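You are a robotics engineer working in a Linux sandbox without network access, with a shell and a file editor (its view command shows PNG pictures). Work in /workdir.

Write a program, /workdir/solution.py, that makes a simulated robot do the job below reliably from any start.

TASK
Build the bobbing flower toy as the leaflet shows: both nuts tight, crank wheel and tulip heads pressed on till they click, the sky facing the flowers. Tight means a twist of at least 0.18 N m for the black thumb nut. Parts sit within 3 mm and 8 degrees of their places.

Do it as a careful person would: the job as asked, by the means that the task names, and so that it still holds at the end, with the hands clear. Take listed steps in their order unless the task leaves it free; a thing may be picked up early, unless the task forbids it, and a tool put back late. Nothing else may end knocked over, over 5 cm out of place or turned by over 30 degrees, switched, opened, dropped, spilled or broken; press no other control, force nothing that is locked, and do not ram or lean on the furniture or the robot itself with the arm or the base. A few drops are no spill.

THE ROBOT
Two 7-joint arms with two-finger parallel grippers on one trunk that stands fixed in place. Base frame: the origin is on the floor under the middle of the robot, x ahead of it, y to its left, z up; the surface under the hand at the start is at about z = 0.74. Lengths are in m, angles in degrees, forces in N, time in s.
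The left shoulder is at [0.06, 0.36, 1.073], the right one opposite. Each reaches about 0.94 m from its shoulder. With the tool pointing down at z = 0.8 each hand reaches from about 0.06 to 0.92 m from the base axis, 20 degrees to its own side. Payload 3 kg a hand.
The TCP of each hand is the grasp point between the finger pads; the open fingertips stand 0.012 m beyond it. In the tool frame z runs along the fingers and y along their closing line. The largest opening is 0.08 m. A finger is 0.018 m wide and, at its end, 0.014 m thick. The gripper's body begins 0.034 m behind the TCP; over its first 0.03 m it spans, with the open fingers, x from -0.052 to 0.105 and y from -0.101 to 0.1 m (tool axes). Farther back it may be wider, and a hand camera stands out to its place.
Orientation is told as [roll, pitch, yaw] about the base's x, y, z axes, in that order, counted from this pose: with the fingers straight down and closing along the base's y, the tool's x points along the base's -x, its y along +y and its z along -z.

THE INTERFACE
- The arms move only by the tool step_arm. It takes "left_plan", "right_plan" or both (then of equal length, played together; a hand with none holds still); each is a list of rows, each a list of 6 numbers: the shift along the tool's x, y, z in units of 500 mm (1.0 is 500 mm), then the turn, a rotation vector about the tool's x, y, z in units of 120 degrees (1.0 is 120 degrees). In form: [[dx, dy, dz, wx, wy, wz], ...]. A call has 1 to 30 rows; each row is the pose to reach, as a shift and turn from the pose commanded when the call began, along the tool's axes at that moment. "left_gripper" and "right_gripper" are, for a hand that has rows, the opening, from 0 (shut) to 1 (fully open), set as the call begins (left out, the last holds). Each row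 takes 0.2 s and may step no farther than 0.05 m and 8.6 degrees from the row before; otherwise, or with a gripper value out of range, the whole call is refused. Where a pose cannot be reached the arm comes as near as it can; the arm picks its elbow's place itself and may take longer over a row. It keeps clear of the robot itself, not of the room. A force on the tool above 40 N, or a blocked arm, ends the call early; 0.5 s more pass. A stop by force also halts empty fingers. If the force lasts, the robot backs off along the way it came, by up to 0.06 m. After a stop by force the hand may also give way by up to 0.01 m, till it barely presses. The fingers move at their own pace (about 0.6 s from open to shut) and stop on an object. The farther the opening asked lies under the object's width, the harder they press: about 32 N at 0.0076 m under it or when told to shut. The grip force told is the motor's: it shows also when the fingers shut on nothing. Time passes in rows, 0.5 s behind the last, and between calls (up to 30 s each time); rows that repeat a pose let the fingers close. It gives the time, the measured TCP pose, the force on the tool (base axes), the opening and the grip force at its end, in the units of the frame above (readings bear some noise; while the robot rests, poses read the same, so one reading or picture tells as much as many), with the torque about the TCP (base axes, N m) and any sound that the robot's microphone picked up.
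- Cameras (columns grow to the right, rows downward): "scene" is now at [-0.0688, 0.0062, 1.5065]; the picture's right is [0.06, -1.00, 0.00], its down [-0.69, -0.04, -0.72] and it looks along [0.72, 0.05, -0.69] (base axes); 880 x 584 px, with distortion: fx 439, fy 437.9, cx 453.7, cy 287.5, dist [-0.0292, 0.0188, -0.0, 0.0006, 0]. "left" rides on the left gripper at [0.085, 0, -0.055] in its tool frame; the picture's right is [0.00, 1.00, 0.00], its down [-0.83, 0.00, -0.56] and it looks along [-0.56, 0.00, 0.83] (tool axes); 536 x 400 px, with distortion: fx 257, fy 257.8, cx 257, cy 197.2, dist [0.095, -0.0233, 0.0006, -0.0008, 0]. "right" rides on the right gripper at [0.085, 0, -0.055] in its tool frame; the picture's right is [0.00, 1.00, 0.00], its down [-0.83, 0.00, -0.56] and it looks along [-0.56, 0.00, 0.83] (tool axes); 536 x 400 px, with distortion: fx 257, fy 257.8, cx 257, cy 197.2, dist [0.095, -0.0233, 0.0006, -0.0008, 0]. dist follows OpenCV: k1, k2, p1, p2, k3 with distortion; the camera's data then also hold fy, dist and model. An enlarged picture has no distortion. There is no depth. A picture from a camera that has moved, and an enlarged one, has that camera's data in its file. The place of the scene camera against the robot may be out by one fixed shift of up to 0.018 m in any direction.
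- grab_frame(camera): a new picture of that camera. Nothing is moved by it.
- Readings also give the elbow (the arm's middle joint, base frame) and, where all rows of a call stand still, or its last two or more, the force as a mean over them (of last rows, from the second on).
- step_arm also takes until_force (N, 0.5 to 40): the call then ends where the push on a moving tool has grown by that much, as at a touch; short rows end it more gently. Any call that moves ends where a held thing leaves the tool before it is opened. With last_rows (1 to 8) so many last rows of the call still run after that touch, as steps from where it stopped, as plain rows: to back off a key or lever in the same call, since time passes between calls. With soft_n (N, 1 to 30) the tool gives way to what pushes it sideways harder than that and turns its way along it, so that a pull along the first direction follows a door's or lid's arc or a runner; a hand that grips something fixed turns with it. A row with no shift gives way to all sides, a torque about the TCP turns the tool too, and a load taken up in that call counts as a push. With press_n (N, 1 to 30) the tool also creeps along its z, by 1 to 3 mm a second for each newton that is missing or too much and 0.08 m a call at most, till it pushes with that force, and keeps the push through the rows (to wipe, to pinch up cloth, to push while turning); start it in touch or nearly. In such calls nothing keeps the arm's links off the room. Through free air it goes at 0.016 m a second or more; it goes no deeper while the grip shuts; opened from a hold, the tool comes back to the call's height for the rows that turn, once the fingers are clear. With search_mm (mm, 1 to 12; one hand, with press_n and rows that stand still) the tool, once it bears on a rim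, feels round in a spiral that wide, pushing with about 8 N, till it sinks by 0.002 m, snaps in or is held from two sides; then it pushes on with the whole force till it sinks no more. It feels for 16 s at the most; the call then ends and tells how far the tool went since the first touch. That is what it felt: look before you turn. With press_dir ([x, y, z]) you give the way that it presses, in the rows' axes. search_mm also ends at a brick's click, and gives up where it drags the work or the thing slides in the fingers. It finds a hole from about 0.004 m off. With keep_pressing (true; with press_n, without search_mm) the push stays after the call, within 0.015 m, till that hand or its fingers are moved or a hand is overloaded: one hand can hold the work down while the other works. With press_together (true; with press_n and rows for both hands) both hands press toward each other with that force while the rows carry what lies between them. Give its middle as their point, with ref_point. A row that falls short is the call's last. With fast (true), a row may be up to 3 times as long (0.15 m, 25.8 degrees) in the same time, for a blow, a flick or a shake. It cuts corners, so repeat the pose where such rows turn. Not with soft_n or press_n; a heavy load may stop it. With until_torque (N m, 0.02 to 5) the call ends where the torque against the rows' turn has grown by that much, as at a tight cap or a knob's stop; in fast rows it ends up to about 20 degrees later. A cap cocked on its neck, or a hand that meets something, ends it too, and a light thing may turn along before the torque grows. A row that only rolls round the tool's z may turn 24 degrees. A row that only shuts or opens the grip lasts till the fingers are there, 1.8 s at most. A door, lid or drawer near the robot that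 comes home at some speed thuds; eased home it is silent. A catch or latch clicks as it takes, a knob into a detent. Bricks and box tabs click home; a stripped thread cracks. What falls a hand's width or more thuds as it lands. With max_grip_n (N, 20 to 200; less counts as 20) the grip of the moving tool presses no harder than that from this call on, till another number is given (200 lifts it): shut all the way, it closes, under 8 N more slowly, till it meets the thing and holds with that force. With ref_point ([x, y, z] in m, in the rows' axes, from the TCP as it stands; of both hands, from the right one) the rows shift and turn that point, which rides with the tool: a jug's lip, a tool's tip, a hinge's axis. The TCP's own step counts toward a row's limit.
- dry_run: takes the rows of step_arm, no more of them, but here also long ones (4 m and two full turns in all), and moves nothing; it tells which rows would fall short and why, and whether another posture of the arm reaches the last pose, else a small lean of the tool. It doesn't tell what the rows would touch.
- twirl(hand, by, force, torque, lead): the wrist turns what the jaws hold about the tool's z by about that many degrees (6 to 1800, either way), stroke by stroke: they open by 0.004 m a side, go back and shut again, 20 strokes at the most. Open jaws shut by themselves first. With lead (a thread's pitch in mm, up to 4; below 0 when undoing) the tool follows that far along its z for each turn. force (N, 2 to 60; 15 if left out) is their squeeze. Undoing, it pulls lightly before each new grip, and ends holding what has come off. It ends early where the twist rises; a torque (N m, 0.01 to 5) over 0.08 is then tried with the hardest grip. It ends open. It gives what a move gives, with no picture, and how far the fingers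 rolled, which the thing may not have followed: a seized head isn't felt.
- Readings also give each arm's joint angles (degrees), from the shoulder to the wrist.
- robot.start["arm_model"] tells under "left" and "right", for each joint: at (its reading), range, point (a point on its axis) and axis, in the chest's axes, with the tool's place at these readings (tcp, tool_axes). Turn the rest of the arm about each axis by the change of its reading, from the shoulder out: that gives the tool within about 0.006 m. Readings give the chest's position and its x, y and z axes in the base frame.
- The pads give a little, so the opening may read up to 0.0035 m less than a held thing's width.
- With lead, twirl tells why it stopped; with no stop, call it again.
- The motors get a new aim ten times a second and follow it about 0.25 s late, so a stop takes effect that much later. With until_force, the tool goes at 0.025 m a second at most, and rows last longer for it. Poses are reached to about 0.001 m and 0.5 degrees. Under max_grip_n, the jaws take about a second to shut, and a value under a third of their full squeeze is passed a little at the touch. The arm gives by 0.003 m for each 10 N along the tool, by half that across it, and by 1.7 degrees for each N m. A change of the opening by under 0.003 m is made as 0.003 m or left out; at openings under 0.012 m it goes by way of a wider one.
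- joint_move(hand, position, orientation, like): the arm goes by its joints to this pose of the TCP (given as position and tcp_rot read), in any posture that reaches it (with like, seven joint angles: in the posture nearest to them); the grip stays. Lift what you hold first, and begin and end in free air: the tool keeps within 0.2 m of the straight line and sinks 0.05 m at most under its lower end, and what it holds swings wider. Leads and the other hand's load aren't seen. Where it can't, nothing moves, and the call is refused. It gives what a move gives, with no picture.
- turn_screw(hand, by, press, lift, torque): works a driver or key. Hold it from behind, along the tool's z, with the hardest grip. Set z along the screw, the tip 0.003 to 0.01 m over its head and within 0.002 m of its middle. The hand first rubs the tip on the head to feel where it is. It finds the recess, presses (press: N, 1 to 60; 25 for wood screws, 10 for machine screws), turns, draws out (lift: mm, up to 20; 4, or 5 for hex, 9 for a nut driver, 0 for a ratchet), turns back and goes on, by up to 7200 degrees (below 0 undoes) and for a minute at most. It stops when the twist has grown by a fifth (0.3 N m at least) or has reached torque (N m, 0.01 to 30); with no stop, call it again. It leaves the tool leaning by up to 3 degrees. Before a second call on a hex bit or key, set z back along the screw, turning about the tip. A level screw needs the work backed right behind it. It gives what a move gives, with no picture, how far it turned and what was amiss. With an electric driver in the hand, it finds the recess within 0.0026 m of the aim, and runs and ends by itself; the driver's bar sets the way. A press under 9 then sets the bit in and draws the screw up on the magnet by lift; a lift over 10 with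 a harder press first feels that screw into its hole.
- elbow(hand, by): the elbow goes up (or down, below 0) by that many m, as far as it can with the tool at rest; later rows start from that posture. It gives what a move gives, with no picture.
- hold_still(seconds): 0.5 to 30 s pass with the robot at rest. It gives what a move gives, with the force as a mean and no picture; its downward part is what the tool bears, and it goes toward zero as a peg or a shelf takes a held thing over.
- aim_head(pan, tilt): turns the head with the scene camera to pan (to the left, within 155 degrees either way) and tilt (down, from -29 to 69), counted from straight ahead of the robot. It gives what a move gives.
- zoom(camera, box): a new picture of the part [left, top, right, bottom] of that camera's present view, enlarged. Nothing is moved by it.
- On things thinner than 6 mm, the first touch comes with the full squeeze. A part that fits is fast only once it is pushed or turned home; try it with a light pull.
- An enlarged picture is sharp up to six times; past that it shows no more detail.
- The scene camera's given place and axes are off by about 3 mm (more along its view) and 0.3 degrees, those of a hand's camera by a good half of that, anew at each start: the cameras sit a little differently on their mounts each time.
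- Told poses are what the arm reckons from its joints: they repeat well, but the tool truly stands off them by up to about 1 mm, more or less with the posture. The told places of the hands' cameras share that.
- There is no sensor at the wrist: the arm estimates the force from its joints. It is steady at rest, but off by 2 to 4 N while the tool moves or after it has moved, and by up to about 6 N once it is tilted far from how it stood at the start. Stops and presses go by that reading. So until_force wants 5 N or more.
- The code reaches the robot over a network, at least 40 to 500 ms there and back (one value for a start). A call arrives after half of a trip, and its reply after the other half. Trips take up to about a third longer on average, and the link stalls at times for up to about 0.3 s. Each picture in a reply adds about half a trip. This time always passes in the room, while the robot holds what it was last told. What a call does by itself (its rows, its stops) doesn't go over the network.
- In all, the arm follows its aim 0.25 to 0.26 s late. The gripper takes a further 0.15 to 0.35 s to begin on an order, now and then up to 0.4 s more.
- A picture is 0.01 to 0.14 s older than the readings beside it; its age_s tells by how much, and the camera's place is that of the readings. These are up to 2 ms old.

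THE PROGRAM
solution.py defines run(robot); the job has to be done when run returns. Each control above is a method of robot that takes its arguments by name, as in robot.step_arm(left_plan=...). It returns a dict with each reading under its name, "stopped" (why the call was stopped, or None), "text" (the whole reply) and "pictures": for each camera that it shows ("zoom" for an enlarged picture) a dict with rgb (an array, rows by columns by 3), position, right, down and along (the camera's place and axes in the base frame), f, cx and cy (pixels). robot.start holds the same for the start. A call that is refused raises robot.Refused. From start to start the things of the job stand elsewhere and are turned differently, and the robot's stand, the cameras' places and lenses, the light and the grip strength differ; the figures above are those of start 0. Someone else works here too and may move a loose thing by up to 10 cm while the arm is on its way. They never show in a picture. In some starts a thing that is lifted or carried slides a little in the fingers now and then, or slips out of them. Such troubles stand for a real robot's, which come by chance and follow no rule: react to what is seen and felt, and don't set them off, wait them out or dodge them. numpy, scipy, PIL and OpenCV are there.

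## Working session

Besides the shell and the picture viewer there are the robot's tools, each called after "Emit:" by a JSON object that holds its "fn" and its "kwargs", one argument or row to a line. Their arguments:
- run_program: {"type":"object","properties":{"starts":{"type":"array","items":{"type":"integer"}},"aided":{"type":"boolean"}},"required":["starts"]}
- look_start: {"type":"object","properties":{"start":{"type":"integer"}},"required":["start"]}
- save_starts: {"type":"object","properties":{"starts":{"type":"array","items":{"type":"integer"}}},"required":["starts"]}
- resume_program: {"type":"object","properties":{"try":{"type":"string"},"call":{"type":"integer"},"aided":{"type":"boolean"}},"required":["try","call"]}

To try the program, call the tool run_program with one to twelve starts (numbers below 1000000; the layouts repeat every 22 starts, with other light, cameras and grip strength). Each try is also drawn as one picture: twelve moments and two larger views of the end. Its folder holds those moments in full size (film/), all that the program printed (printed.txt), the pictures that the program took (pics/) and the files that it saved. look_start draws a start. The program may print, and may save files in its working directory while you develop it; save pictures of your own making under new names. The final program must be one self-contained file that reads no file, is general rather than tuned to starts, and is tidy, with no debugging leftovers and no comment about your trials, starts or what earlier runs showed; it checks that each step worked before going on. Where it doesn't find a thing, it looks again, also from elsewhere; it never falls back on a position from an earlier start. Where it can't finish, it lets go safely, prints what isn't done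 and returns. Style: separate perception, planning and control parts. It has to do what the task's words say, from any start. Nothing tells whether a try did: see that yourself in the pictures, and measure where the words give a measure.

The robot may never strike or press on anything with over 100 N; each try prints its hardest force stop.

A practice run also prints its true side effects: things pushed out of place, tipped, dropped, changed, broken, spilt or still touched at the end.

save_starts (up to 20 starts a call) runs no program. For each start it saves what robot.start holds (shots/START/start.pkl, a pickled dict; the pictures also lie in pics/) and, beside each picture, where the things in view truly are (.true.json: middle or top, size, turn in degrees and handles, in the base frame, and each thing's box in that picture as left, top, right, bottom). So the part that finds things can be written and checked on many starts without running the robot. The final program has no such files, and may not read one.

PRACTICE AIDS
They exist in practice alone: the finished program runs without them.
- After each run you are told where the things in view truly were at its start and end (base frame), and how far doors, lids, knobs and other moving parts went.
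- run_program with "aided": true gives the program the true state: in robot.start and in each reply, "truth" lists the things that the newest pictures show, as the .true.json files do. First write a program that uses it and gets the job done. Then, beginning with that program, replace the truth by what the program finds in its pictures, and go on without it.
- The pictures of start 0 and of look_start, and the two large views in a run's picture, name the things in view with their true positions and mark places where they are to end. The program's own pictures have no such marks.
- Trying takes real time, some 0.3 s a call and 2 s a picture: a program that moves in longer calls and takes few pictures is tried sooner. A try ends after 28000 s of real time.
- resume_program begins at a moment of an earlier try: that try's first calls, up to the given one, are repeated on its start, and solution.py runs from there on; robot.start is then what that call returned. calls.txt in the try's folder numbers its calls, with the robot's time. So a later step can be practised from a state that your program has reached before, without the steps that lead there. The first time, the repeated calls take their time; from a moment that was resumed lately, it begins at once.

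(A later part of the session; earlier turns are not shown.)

```bash
cd /workdir && wc -l src/*.py && cat src/70_job.py
```

```text
   111 src/10_geometry.py
   244 src/20_shapes.py
   156 src/25_things.py
   357 src/30_vision.py
   218 src/35_world.py
   663 src/50_planning.py
   161 src/60_control.py
   598 src/70_job.py
    46 src/80_steps.py
  2554 total


# ======================================================================================================
# The job
# ======================================================================================================

PARKED = {"left": tool_pose((0.40, 0.55, 1.0), -25), "right": tool_pose((0.40, -0.55, 1.0), 25)}
PARKED_JOINTS = [-22, -25, -8, 152, -4, 53, -51]
HOVER = 0.005
TOY_PLAY = (3, 3, 0.7, 0.2, 0.2, 1)


def ball(centre, radius):
    return centre + radius * np.vstack([np.eye(3), -np.eye(3)])


def corners_of(things, margin=0.008):
    return np.vstack([ball(corner, margin) for thing in things for corner in apply(thing.pose, thing.shape.corners)])


class Handler:
    """Finds things, takes them, carries them and puts them down."""

    def __init__(self, robot):
        self.rig, self.world = Rig(robot), World()
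        self.arms, self.upset = self.rig.arms, False

    # ---- Getting about

    def space(self, arm=None, without=()):
        loads = [each.load for each in self.arms.values() if each is arm]
        return Space(self.world.clouds([*without, *loads]) + ([arm_cloud(arm.other.side, arm.other.pose)] if arm else []))

    def travel(self, arm, goal, opening=None, tolerance=0.012):
        """Takes a hand to a pose by a clear way."""
        around = self.space(arm), opening or arm.opening, arm.load
        stretches = route(arm.side, arm.pose, goal, *around)
        if stretches is None and around[0].hand_gap(arm.side, arm.pose, *around[1:]) < 0.02:
            arm.line(way_out(arm.side, arm.pose, around[0], arm.opening, arm.load), 0.005, until_force=12)
            stretches = route(arm.side, arm.pose, goal, *around)
        if stretches is None:
            raise Mishap(f"there is no clear way for the {arm.side} hand")
        poses = [T for stretch in stretches for T in stretch + stretch[-1:]]
        arm.run(poses + poses[-1:] * 2, opening)
        if norm(at(arm.pose) - at(goal)) > tolerance:
            raise Mishap(f"the {arm.side} hand fell short of its goal")

    def park(self, *arms):
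        """Takes hands out of the way, and brings their elbows up again, as these wander from move to move."""
        for arm in arms:
            if norm(at(arm.pose) - at(PARKED[arm.side])) > 0.02:
                self.travel(arm, PARKED[arm.side], None if arm.load else WIDE_OPEN, 0.15)
            for _ in range(3):
                if abs(arm.joints - PARKED_JOINTS).max() > 25 and not arm.unwind(PARKED[arm.side], PARKED_JOINTS):
                    arm.raise_elbow()

    def recover(self):
        """Backs the hands out of wherever they were working, and looks at everything anew."""
        for arm in sorted(self.arms.values(), key=lambda arm: arm.load is None):
            if arm.engaged and arm.load:
                station = arm.engaged.station
                if arm.line(shift(station.way * station.length) @ arm.pose, 0.004, until_force=15):
                    arm.engaged = None
            if arm.engaged:
                self.withdraw(arm)
        self.survey()
        self.upset = False

    # ---- Looking

    def overview(self):
        (x, y), (dx, dy) = WORK_AREA
        return self.rig.look("scene", np.vstack([grid((x - dx, x + dx), (y - dy, y + dy), [TABLE]), (x + dx, y, TABLE + 0.25)]))

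    def calibrate_hand(self, arm):
        """Finds how a hand's camera sits, from its own fingers seen against the table."""
        for x, y in ((0.52, 0.33), (0.48, 0.25), (0.56, 0.4)):
            T = tool_pose((x, y * np.sign(SHOULDERS[arm.side][1]), 1.02), lean=-12)
            arm.run(glide(arm.side, arm.pose, T, 0.04) + [T] * 4, WIDE_OPEN)
            view = self.rig.look(arm.side, apply(arm.pose, grid((-0.02, 0.02), (-0.06, 0.06), [0])))
            error = mount_error(view, arm.fingers)
            if error is not None:
                self.rig.sensors[arm.side].error = error @ arm.pose[:3, :3]
                arm.run(glide(arm.side, arm.pose, PARKED[arm.side], 0.04))
                return
        raise Mishap(f"the {arm.side} camera doesn't show its fingers")

    def calibrate_head(self):
        """Finds how the head's camera sits, from the toy's base as a hand's camera sees it."""
        base, arm = self.world.base, self.arms["right"]
        if not find(self.world, base, [self.overview()]):
            raise Mishap("the base isn't in sight")
        head = self.rig.look("scene", corners_of([base], 0.02), 0.015)
        rough, views = base.pose, []
        for yaw in (0, 70):
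            T = shift(base.middle[0], base.middle[1], 1.0) @ turn(Z, yaw) @ shift(-0.14, 0, 0) @ DOWN
            self.travel(arm, within_reach(arm.side, T))
            views.append(self.rig.look(arm.side, corners_of([base], 0.03)))
        self.park(arm)
        if not track(self.world, base, views, spread=(10, 10, 1, 0.2, 0.2, 10)):
            raise Mishap("the base isn't in sight")
        self.rig.sensors["scene"].error += at(base.pose) - at(rough)
        head.origin = head.origin + at(base.pose) - at(rough)
        fixed = Guess(base.shape, base.pose, base.pose, np.zeros(6))
        fit([fixed], [head])
        self.rig.sensors["scene"].error += fixed.camera_shifts["scene"]

    def survey(self):
        """Brings the place of everything on the table up to date, as the head sees it."""
        self.park(*self.arms.values())
        world, views = self.world, [self.overview()]

        def astray(root):
            in_view = len(Outline(views[0], root.shape, root.pose, world.placed([root])).points) >= 25
            return in_view and not track(world, root, views, far=0.01)

        missing = [thing for thing in world.things if thing.parent is None and (not thing.known or astray(thing))]
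        for root in missing:
            if root.kind.holds:
                root.forget()
        for root in missing:
            find(world, root, views)

    def look_about(self, area):
        """Pictures of an area from above and from several sides, the hands' first."""
        (x, y), half = area
        points, views = grid((x - half[0], x + half[0]), (y - half[1], y + half[1]), (TABLE, TABLE + 0.1)), []
        for side, yaw, dip in (("right", 65, 52), ("right", 140, 68), ("left", -65, 52), ("left", -140, 68)):
            arm = self.arms[side]
            T = within_reach(side, looking(np.array([x, y, TABLE + 0.02]), yaw, dip, 0.42))
            if not arm.other.load and route(side, arm.pose, T, self.space(arm), WIDE_OPEN):
                self.park(arm.other)
                self.travel(arm, T, WIDE_OPEN, 0.05)
                views.append(self.rig.look(side, points, 0.001))
        self.park(*self.arms.values())
        return views + [self.rig.look("scene", points, 0.002)]

    def locate(self, root):
        """Searches the table piece by piece for a thing that the head hasn't found, first where it was last seen."""
        spots = list(grid((0.63, 0.83), (-0.12, 0.12, -0.36, 0.36)))
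        if root.last_seen is not None:
            last = np.clip(root.last_seen[:2], (0.6, -0.45), (0.85, 0.45))
            spots = [last] + sorted(spots, key=lambda spot: norm(spot - last))
        for spot in spots:
            area = (spot, (0.14, 0.14))
            views = self.look_about(area)
            if root.kind.holds and len(views) > 1 and find_fallen(self.world, root, views, area):
                return
            if any(find(self.world, root, [view, *views[:k], *views[k + 1:]], area) for k, view in enumerate(views[:2])):
                return
        raise Mishap(f"the {root.kind.name} can't be found")

    def sight(self, thing, arm):
        """Corrects a standing thing's pose with a hand's camera."""
        world, root = self.world, thing.root
        views = [self.rig.look(arm.side, corners_of([thing], 0.012 if thing is root else 0.025))]
        stem = next((part for part in world.moving_parts() if part.kind in STEMS and thing.rides_on(part)), None)
        if stem:
            track_stem(world, stem, views)
        elif not track(world, root, views, far=0.02):
            raise Mishap(f"the {root.kind.name} isn't where it was")
        if thing not in (root, stem):
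            guess = refit(world, thing, views, SEATED if root is world.base else (1, 1, 0.3, 2, 2, 2))
            if not trusted(guess):
                thing.forget()
                raise Mishap(f"the {thing.kind.name} isn't where it was")
            thing.pose = guess.pose

    def sight_load(self, arm):
        thing = arm.load
        if not track_held(self.world, thing, arm.pose, [self.rig.look(arm.side, corners_of([thing], 0.015))]):
            raise Mishap(f"the {thing.kind.name} can't be made out in the fingers")

    def eyes_on(self, arm, scope, things):
        """The cameras to watch a hand's work with: its own, and the head's or the other hand's, brought to the side."""
        helper, first = arm.other, self.rig.camera(arm.side).origin
        shapes = [(thing.shape, thing.pose) for thing in things]
        others = self.world.placed(things) + arm.links
        by_head = 0.6 * view_worth(self.rig.camera("scene").origin, scope, first, shapes, others + helper.links)
        if not helper.engaged:
            for worth, T in lookouts(helper.side, scope, first, shapes, others, self.space(helper))[:3]:
                if worth > max(by_head, 0.1) and route(helper.side, helper.pose, T, self.space(helper), WIDE_OPEN):
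                    self.travel(helper, T, WIDE_OPEN, np.inf)
                    return [arm.side, helper.side]
        return [arm.side, "scene"] if by_head > 0.1 else [arm.side]

    # ---- Taking and letting go

    def plan(self, thing, goals):
        """The first carry of the shortest chain that brings a thing to one of the goals."""
        arm, space = thing.parent, self.space(without=[thing])
        holding = arm.holding if isinstance(arm, Arm) else None
        stops = resting_places(thing.kind, space)
        for count, shy in ((1, (0,)), (2, (0,)), (1, (3, 6, 9)), (2, (0, 4, 8)), (3, (0, 4, 8))):
            chain = plan_carries(thing.kind, first_station(thing), goals, stops, space, count, holding, shy=shy)
            if chain:
                return chain[0]
        if holding and thing.kind.steady:
            self.lay_down(arm)
        elif thing.parent is None:
            self.give_room(thing)
        raise Mishap(f"no hand can bring the {thing.kind.name} to its place")

    def reach_for(self, thing, grip):
        """Brings the open fingers round a thing."""
        arm, believed = self.arms[grip.side], thing.pose

        def tool():
            return thing.kind.like(thing.pose, believed) @ inverse(believed) @ grip.tool

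        if not arm.other.engaged:
            self.park(arm.other)
        if abs(arm.joints[2]) > 45:
            self.park(arm)
        self.travel(arm, shift(grip.back) @ grip.tool, grip.opening)
        self.sight(thing, arm)
        if norm(at(tool()) - at(grip.tool)) > 0.015:
            raise Mishap(f"the {thing.kind.name} has been moved")
        arm.line(shift(grip.back * 0.8) @ tool(), settle=False)
        arm.engaged = grip
        arrived = arm.line(tool(), until_force=8)
        self.sight(thing, arm)
        if not arrived or norm(at(tool()) - at(arm.pose)) > 0.005:
            raise Mishap(f"the fingers didn't get round the {thing.kind.name}")
        if norm(at(tool()) - at(arm.pose)) > 0.001:
            arm.line(tool(), 0.002, until_force=8)
        return arm

    def pinch(self, thing, grip):
        arm = self.reach_for(thing, grip)
        if not arm.grip(grip.width):
            raise Mishap(f"the fingers didn't close on the {thing.kind.name}")
        return arm

    def take(self, thing, grip):
        arm = self.pinch(thing, grip)
        thing.attach(arm, grip.station.pose if thing.kind is SKY else None)
        arm.load, arm.load_width = thing, arm.opening
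        arm.line(shift(grip.station.way * grip.station.length) @ arm.pose, 0.006, settle=False)
        arm.engaged = None

    def withdraw(self, arm, parent=None):
        """Opens the fingers and backs away."""
        grip, arm.engaged = arm.engaged, None
        if arm.load:
            arm.load.attach(parent)
            arm.load = None
        arm.set_opening(grip.opening)
        arm.line(shift(grip.back) @ arm.pose, 0.008)

    def carry(self, grip):
        """Carries the load till it hangs in front of its station. False if it has slid in the fingers on the way."""
        arm, station = self.arms[grip.side], grip.station
        self.travel(arm, standoff(grip, arm.load, self.space(arm)))
        self.sight_load(arm)
        if self.has_slid(arm.load, grip):
            return False
        arm.engaged = grip
        if not arm.line(shift(station.way * station.length) @ self.tool_for(arm.load, station.pose), until_force=8):
            raise Mishap(f"the {arm.side} hand met something on its way")
        return True

    def tool_for(self, thing, pose):
        """The tool pose that puts a held thing at that pose or at the nearest of its twins."""
        return thing.kind.like(pose, thing.pose) @ inverse(thing.local)

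    def has_slid(self, thing, grip):
        change = inverse(grip.tool) @ self.tool_for(thing, grip.station.pose)
        return norm(at(change)) > 0.005 or norm(turn_vector(change)) > 7

    def bring(self, thing, goals):
        """Fetches a thing, by way of the table where one carry won't do, till it hangs in front of one of the goals."""
        for _ in range(8):
            pick, place = self.plan(thing, goals)
            if pick:
                self.take(thing, pick)
            if self.carry(place):
                if place.station in goals:
                    return thing.parent
                self.put_down(thing.parent)
        raise Mishap(f"the {thing.kind.name} doesn't get to its place")

    def put_down(self, arm):
        thing, pose = arm.load, arm.engaged.station.pose
        arm.line(shift(0, 0, -0.002) @ self.tool_for(thing, pose), 0.0015, until_force=6)
        thing.pose = thing.kind.like(pose, thing.pose)
        self.withdraw(arm)

    def lay_down(self, arm):
        """Gets rid of a load on a free spot of the table, where it will have to be found again."""
        thing, space = arm.load, self.space(without=[arm.load])
        places = lowering_places(thing, space)
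        chain = places and plan_carries(thing.kind, first_station(thing), places, (), space, 1, arm.holding)
        if not chain or not self.carry(chain[0][1]):
            raise Mishap(f"the {thing.kind.name} can't be laid down")
        self.put_down(arm)
        thing.forget()

    # ---- Holding and sliding what stands on the table

    def grips_on(self, root, holds, goal, arm=None):
        """How a hand can hold a thing that stands by itself, where it is and at a goal."""
        whole = Kind(root.kind.name, self.world.group_shape(root), [], holds=holds)
        space = self.space(arm, self.world.group(root))
        chain = plan_carries(whole, Station(root.pose), [Station(goal)], (), space, 1, hands=[arm.side] if arm else HANDS)
        if not chain:
            raise Mishap(f"no hand can get hold of the {root.kind.name}")
        return chain[0]

    def slide(self, root, goal, holds, least=0.03):
        """Moves a thing along the table with all that rides on it."""
        start = root.pose
        if norm(apply(goal, root.shape.corners) - apply(start, root.shape.corners)) < least:
            return
        grip, last = self.grips_on(root, holds, goal)
        arm = self.pinch(root, grip)
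        start, held = root.pose, inverse(root.pose) @ arm.pose
        count = 1 + int(max(norm(at(goal) - at(start)) / 0.004, norm(turn_vector(inverse(start) @ goal)) / 1.5))
        arm.run([between(start, goal, min(k / count, 1)) @ held for k in range(1, count + 3)])
        root.pose, arm.engaged = goal, last
        self.withdraw(arm)
        self.sight(root, arm)

    def give_room(self, thing):
        """Slides the toy or a rack away from a thing that lies too near it to be taken."""
        world, spots = self.world, shadow(apply(thing.pose, thing.shape.cloud), 0.1, 0.004)
        root = min((world.base, *world.racks), key=lambda root: room_around(root.shape, root.pose, spots) if root.known else 1)
        holds = handholds(world, root)
        if holds and room_around(root.shape, root.pose, spots) < 0.03:
            self.slide(root, away_from(root, thing, self.space(without=[thing, *world.group(root)])), holds)


class Seat:
    """A part's place: its pose on its host, the way out of it and how deep the part goes in (mm).

    mouth:  where the two first meet, in the part's frame.
    spin:   if the part may be turned anyhow about its x axis, the step in which that is tried.
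    sinks:  how much farther the part may go in by itself.
    bites:  how far out the part stands when it begins to need screwing or pressing.
    drops:  from how high the part may be let fall where the hand can't take it all the way.
    pause:  how far in front of the seat the part waits to be measured.
    watch:  how far above the mouth, and how far around, the cameras watch it."""

    def __init__(self, host, local, depth, mouth=((0, 0, 0),), way=Z, spin=360, square=False, sinks=0, bites=0, drops=(0,),
                 pause=8, watch=(0, 48)):
        self.host, self.local, self.local_way, self.spin, self.square = host, local, way, spin, square
        self.depth, self.mouth, self.sinks, self.bites, self.drops, self.pause, self.watch = (
            np.array(size) * MM for size in (depth, mouth, sinks, bites, drops, pause, watch))

    @property
    def pose(self):
        return self.host.pose @ self.local

    @property
    def way(self):
        return self.pose[:3, :3] @ self.local_way

    @property
    def entrance(self):
        return apply(self.pose, self.mouth) + self.way * self.depth

    @property
    def scope(self):
        return self.entrance.mean(axis=0) + self.way * self.watch[0], self.watch[1]

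    def stations(self):
        return [Station(shift(self.way * drop) @ self.pose @ T, self.way, self.depth - drop + self.pause,
                        drop / self.depth * 2, self.square, drop) for T in spins(X, self.spin) for drop in self.drops]

    def nearest(self, thing):
        """The seated pose that comes nearest to how the thing stands."""
        pose = thing.kind.like(self.pose, thing.pose)
        return pose @ turn(X, heading((pose[:3, :3].T @ thing.pose[:3, 1])[1:]) * (self.spin < 360))

    def misfit(self, thing):
        """How far the thing stands out of the seat, beside it (m) and askew (degrees)."""
        seated = self.nearest(thing)
        off = thing.middle - apply(seated, thing.shape.middle)
        out = off @ self.way
        return max(out, min(0, out + self.sinks)), norm(off - out * self.way), norm(turn_vector(inverse(seated) @ thing.pose))

    def holds(self, thing):
        out, beside, askew = self.misfit(thing)
        return out < 0.003 and beside < 0.004 and askew < 7


class Builder(Handler):
    """Puts the toy together."""

    def measure(self, arm, thing, seat, eyes):
        """Measures a held thing and its seat together, in the pictures of two cameras."""
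        world, host = self.world, seat.host
        (centre, radius), fingers = seat.scope, ball(at(arm.pose), 0.015)
        points = np.vstack([*[ball(point, 0.03) for point in seat.entrance], ball(centre, radius - 0.018), fingers])
        views = [self.rig.look(name, points, 0.0003 if name == arm.side else 0.0025) for name in eyes]
        if not track_held(world, thing, arm.pose, views):
            raise Mishap(f"the {thing.kind.name} can't be made out in the fingers")
        if host is world.base:
            track(world, host, views, spread=TOY_PLAY, far=0.015)
        else:
            track_stem(world, host, views)
        part = Guess(thing.shape, thing.pose, arm.pose, HELD)
        place = fit_with_host(world, thing, part, host, seat.entrance.mean(axis=0), views, 0.0015)
        if not trusted(place):
            raise Mishap(f"the {host.kind.name} isn't where it was")
        thing.pose, host.pose = part.pose, place.pose

    def line_up(self, arm, thing, seat, eyes):
        """Brings a held thing just in front of its seat. Gives the tool pose at which it will be home."""
        for _ in range(3):
            self.measure(arm, thing, seat, eyes)
            if self.has_slid(thing, arm.engaged):
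                raise Mishap(f"the {thing.kind.name} has slid in the fingers")
            home = seat.nearest(thing) @ inverse(thing.local)
            hover = shift(seat.way * (seat.depth + HOVER)) @ home
            change = inverse(arm.pose) @ hover
            aside = norm(np.cross(at(hover) - at(arm.pose), seat.way))
            arm.line(hover, 0.004, until_force=8)
            if aside < 0.0035 and norm(turn_vector(change)) < 3:
                break
        return home

    def insert(self, arm, thing, seat, home):
        """Puts a held thing into its seat, as far as the hand can go; on a rim, the hand feels for the hole."""
        short = arm.engaged.station.short + seat.bites

        def lacking():
            return (at(arm.pose) - at(home)) @ seat.way - short

        clicks = self.rig.clicks
        arm.line(shift(seat.way * (short - 0.001)) @ home, 0.0015, until_force=7)
        if lacking() > 0.003 and arm.engaged.station.short < 0.008:
            arm.press(-seat.way, 9, search_mm=3)
        if lacking() > 0.003 and self.rig.clicks == clicks:
            raise Mishap(f"the {thing.kind.name} doesn't go in")

    def release(self, arm, seat):
        """From here on the load counts as a part of the toy, so the hand won't draw it out again."""
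        if arm.load:
            arm.load.attach(seat.host)
            arm.load = None

    def click_on(self, arm, thing, seat, clicks):
        """Presses a part on, no harder than it takes to hear one click more than so many."""
        for force in (12, 17, 22, 26, 30, 30):
            if self.rig.clicks == clicks:
                arm.press(-seat.way, force, rows=8)
        arm.press(-seat.way, 1, rows=8)
        self.release(arm, seat)
        if self.rig.clicks == clicks:
            raise Mishap(f"the {thing.kind.name} doesn't click")

    def screw(self, arm, seat):
        """Runs a nut down and tightens it; a weak grip may slip before the firmer twist is reached."""
        self.release(arm, seat)
        if not any(arm.twirl(1200, 0.12) for _ in range(4)):
            raise Mishap("the nut doesn't run down")
        if not any(arm.twirl(120, torque) for torque in (0.27, 0.27, 0.27, 0.21)):
            raise Mishap("the nut doesn't get tight")

    def steady(self, arm):
        """Holds the toy by its deck."""
        base = self.world.base
        self.pinch(base, self.grips_on(base, handholds(self.world, base), base.pose, arm)[0])

    def check(self, thing, seat, eyes):
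        """Looks whether a thing that was let go sits in its seat."""
        world = self.world
        stems = [part for part in world.moving_parts() if part.kind in STEMS]
        views = [self.rig.look(name, corners_of([thing, *stems], 0.02), 0.0015) for name in eyes]
        track(world, world.base, views, [thing], TOY_PLAY, 0.015)
        for stem in stems:
            track_stem(world, stem, views)
        if seat.bites and thing.kind is not NUT:
            return
        spun = spins(Z, 15)[:3] if thing.kind is NUT else spins(X, 360 if seat.spin == 360 else 30)
        poses = [shift(seat.way * out) @ thing.pose @ T for T in spun for out in (0, 0.006)]
        believed = thing.pose
        if not track_seated(world, thing, poses, views):
            thing.forget()
            raise Mishap(f"the {thing.kind.name} isn't in its place")
        if not seat.holds(thing):
            raise Mishap(f"the {thing.kind.name} doesn't sit right")
        thing.pose = believed if thing in stems else seat.nearest(thing)

    def regrip(self, thing, seat):
        """Takes hold again of a part that is on the toy but not yet fast."""
        here = Station(thing.pose, seat.way, 0.003, square=seat.square)
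        chain = plan_carries(thing.kind, here, [here], (), self.space(without=[thing]), 1)
        if not chain:
            raise Mishap(f"no hand can get hold of the {thing.kind.name}")
        return self.pinch(thing, chain[0][0])

    def install(self, thing, seat):
        """Puts a part in its seat, going on from wherever an earlier attempt has left it."""
        if not thing.known:
            self.locate(thing.root)
        out, beside, askew = seat.misfit(thing)
        begun = not isinstance(thing.parent, Arm) and out < seat.bites + 0.0025 and beside < 0.003 and askew < 7
        if begun:
            thing.attach(seat.host)
            if not seat.bites:
                return
        clicks = self.rig.clicks
        arm = self.regrip(thing, seat) if begun else self.bring(thing, seat.stations())
        eyes = self.eyes_on(arm, seat.scope, [thing, seat.host])
        home = None if begun else self.line_up(arm, thing, seat, eyes)
        if thing.kind is CRANK:
            self.steady(arm.other)
        if not begun:
            self.insert(arm, thing, seat, home)
        if thing.kind is NUT:
            self.screw(arm, seat)
        elif seat.bites:
            self.click_on(arm, thing, seat, clicks)
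        self.withdraw(arm, seat.host)
        if arm.other.engaged:
            self.withdraw(arm.other)
        thing.pose = seat.nearest(thing)
        self.check(thing, seat, eyes)
        self.park(arm.other)

    def straighten(self, leaf):
        """Turns a flower by its head till its leaves stand along the toy again; pressing the heads on spins them."""
        world, stem = self.world, leaf.parent
        for _ in range(3):
            self.park(*self.arms.values())
            views = [self.rig.look("scene", corners_of([stem], 0.04), 0.002)]
            if not (track_stem(world, stem, views) and track_leaf(world, leaf, views)):
                raise Mishap("the leaves can't be made out")
            askew = heading((inverse(world.base.pose) @ LEAF.like(leaf.pose, world.base.pose))[:3, 0])
            if abs(askew) < 4:
                return
            height = at(next(part for part in world.group(stem) if part.kind in TULIPS).local)[2] / MM + 17
            self.slide(stem, stem.pose @ turn(Z, -askew), axial_holds(34, {height: 0}, [T[:3, 1] for T in spins(Z, 15)[:12]]), 0)

    def make_room(self, thing, seat):
        """Slides the toy and the racks to where the hands can reach what comes next."""
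        world = self.world
        base, (cradle, _, sky_rack, _) = world.base, world.racks

        def slide(root, chooser, *arguments):
            self.slide(root, chooser(*arguments, self.space(without=world.group(root))), handholds(world, root))

        if thing.kind is NUT:
            slide(cradle, giving_way, cradle, cradle.home)
        if thing.kind is NUT or (thing.kind is WALL and len(world.group(base)) > 1):
            slide(base, building_site, base.pose)
        if thing.kind is FENCE:
            slide(sky_rack, swung_in, sky_rack, base.pose, world.group_shape(base).cloud)
        if thing.kind in (TOADSTOOL, FENCE, SKY):
            slide(base, finishing_site, "right" if thing.kind is TOADSTOOL else "left", thing.kind, first_station(thing).pose,
                  seat.local, base.pose, world.group_shape(base).cloud)

    def prepare(self):
        """Calibrates the cameras and finds the things on the table."""
        for arm in self.arms.values():
            self.calibrate_hand(arm)
        self.calibrate_head()
        self.survey()
        for root in self.world.racks:
            if not root.known:
                self.locate(root)

    def persist(self, step, *arguments, tries=8):
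        """Tries a step till it has worked, and tells whether it has."""
        for _ in range(tries):
            try:
                if self.upset:
                    self.recover()
                step(*arguments)
                return True
            except Mishap as mishap:
                self.upset = True
                print(f"Trouble: {mishap}.")
        return False

    def put_away(self):
        """Lays down what the hands still hold, and takes them clear."""
        for arm in self.arms.values():
            if arm.load:
                self.lay_down(arm)
        self.park(*self.arms.values())

    def build(self):
        """Builds the toy, and tells which parts aren't in place."""
        left = list(leaflet_steps(self.world))
        going = self.persist(self.prepare, tries=3)
        while going and left:
            thing, seat = left[0]
            if thing.kind is TOADSTOOL:
                for leaf in self.world.of_kind(LEAF):
                    self.persist(self.straighten, leaf, tries=2)
            self.persist(self.make_room, thing, seat, tries=3)
            going = self.persist(self.install, thing, seat)
            left = left[going:]
        self.persist(self.put_away, tries=3)
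        return [thing.kind.name for thing, _ in left]
```

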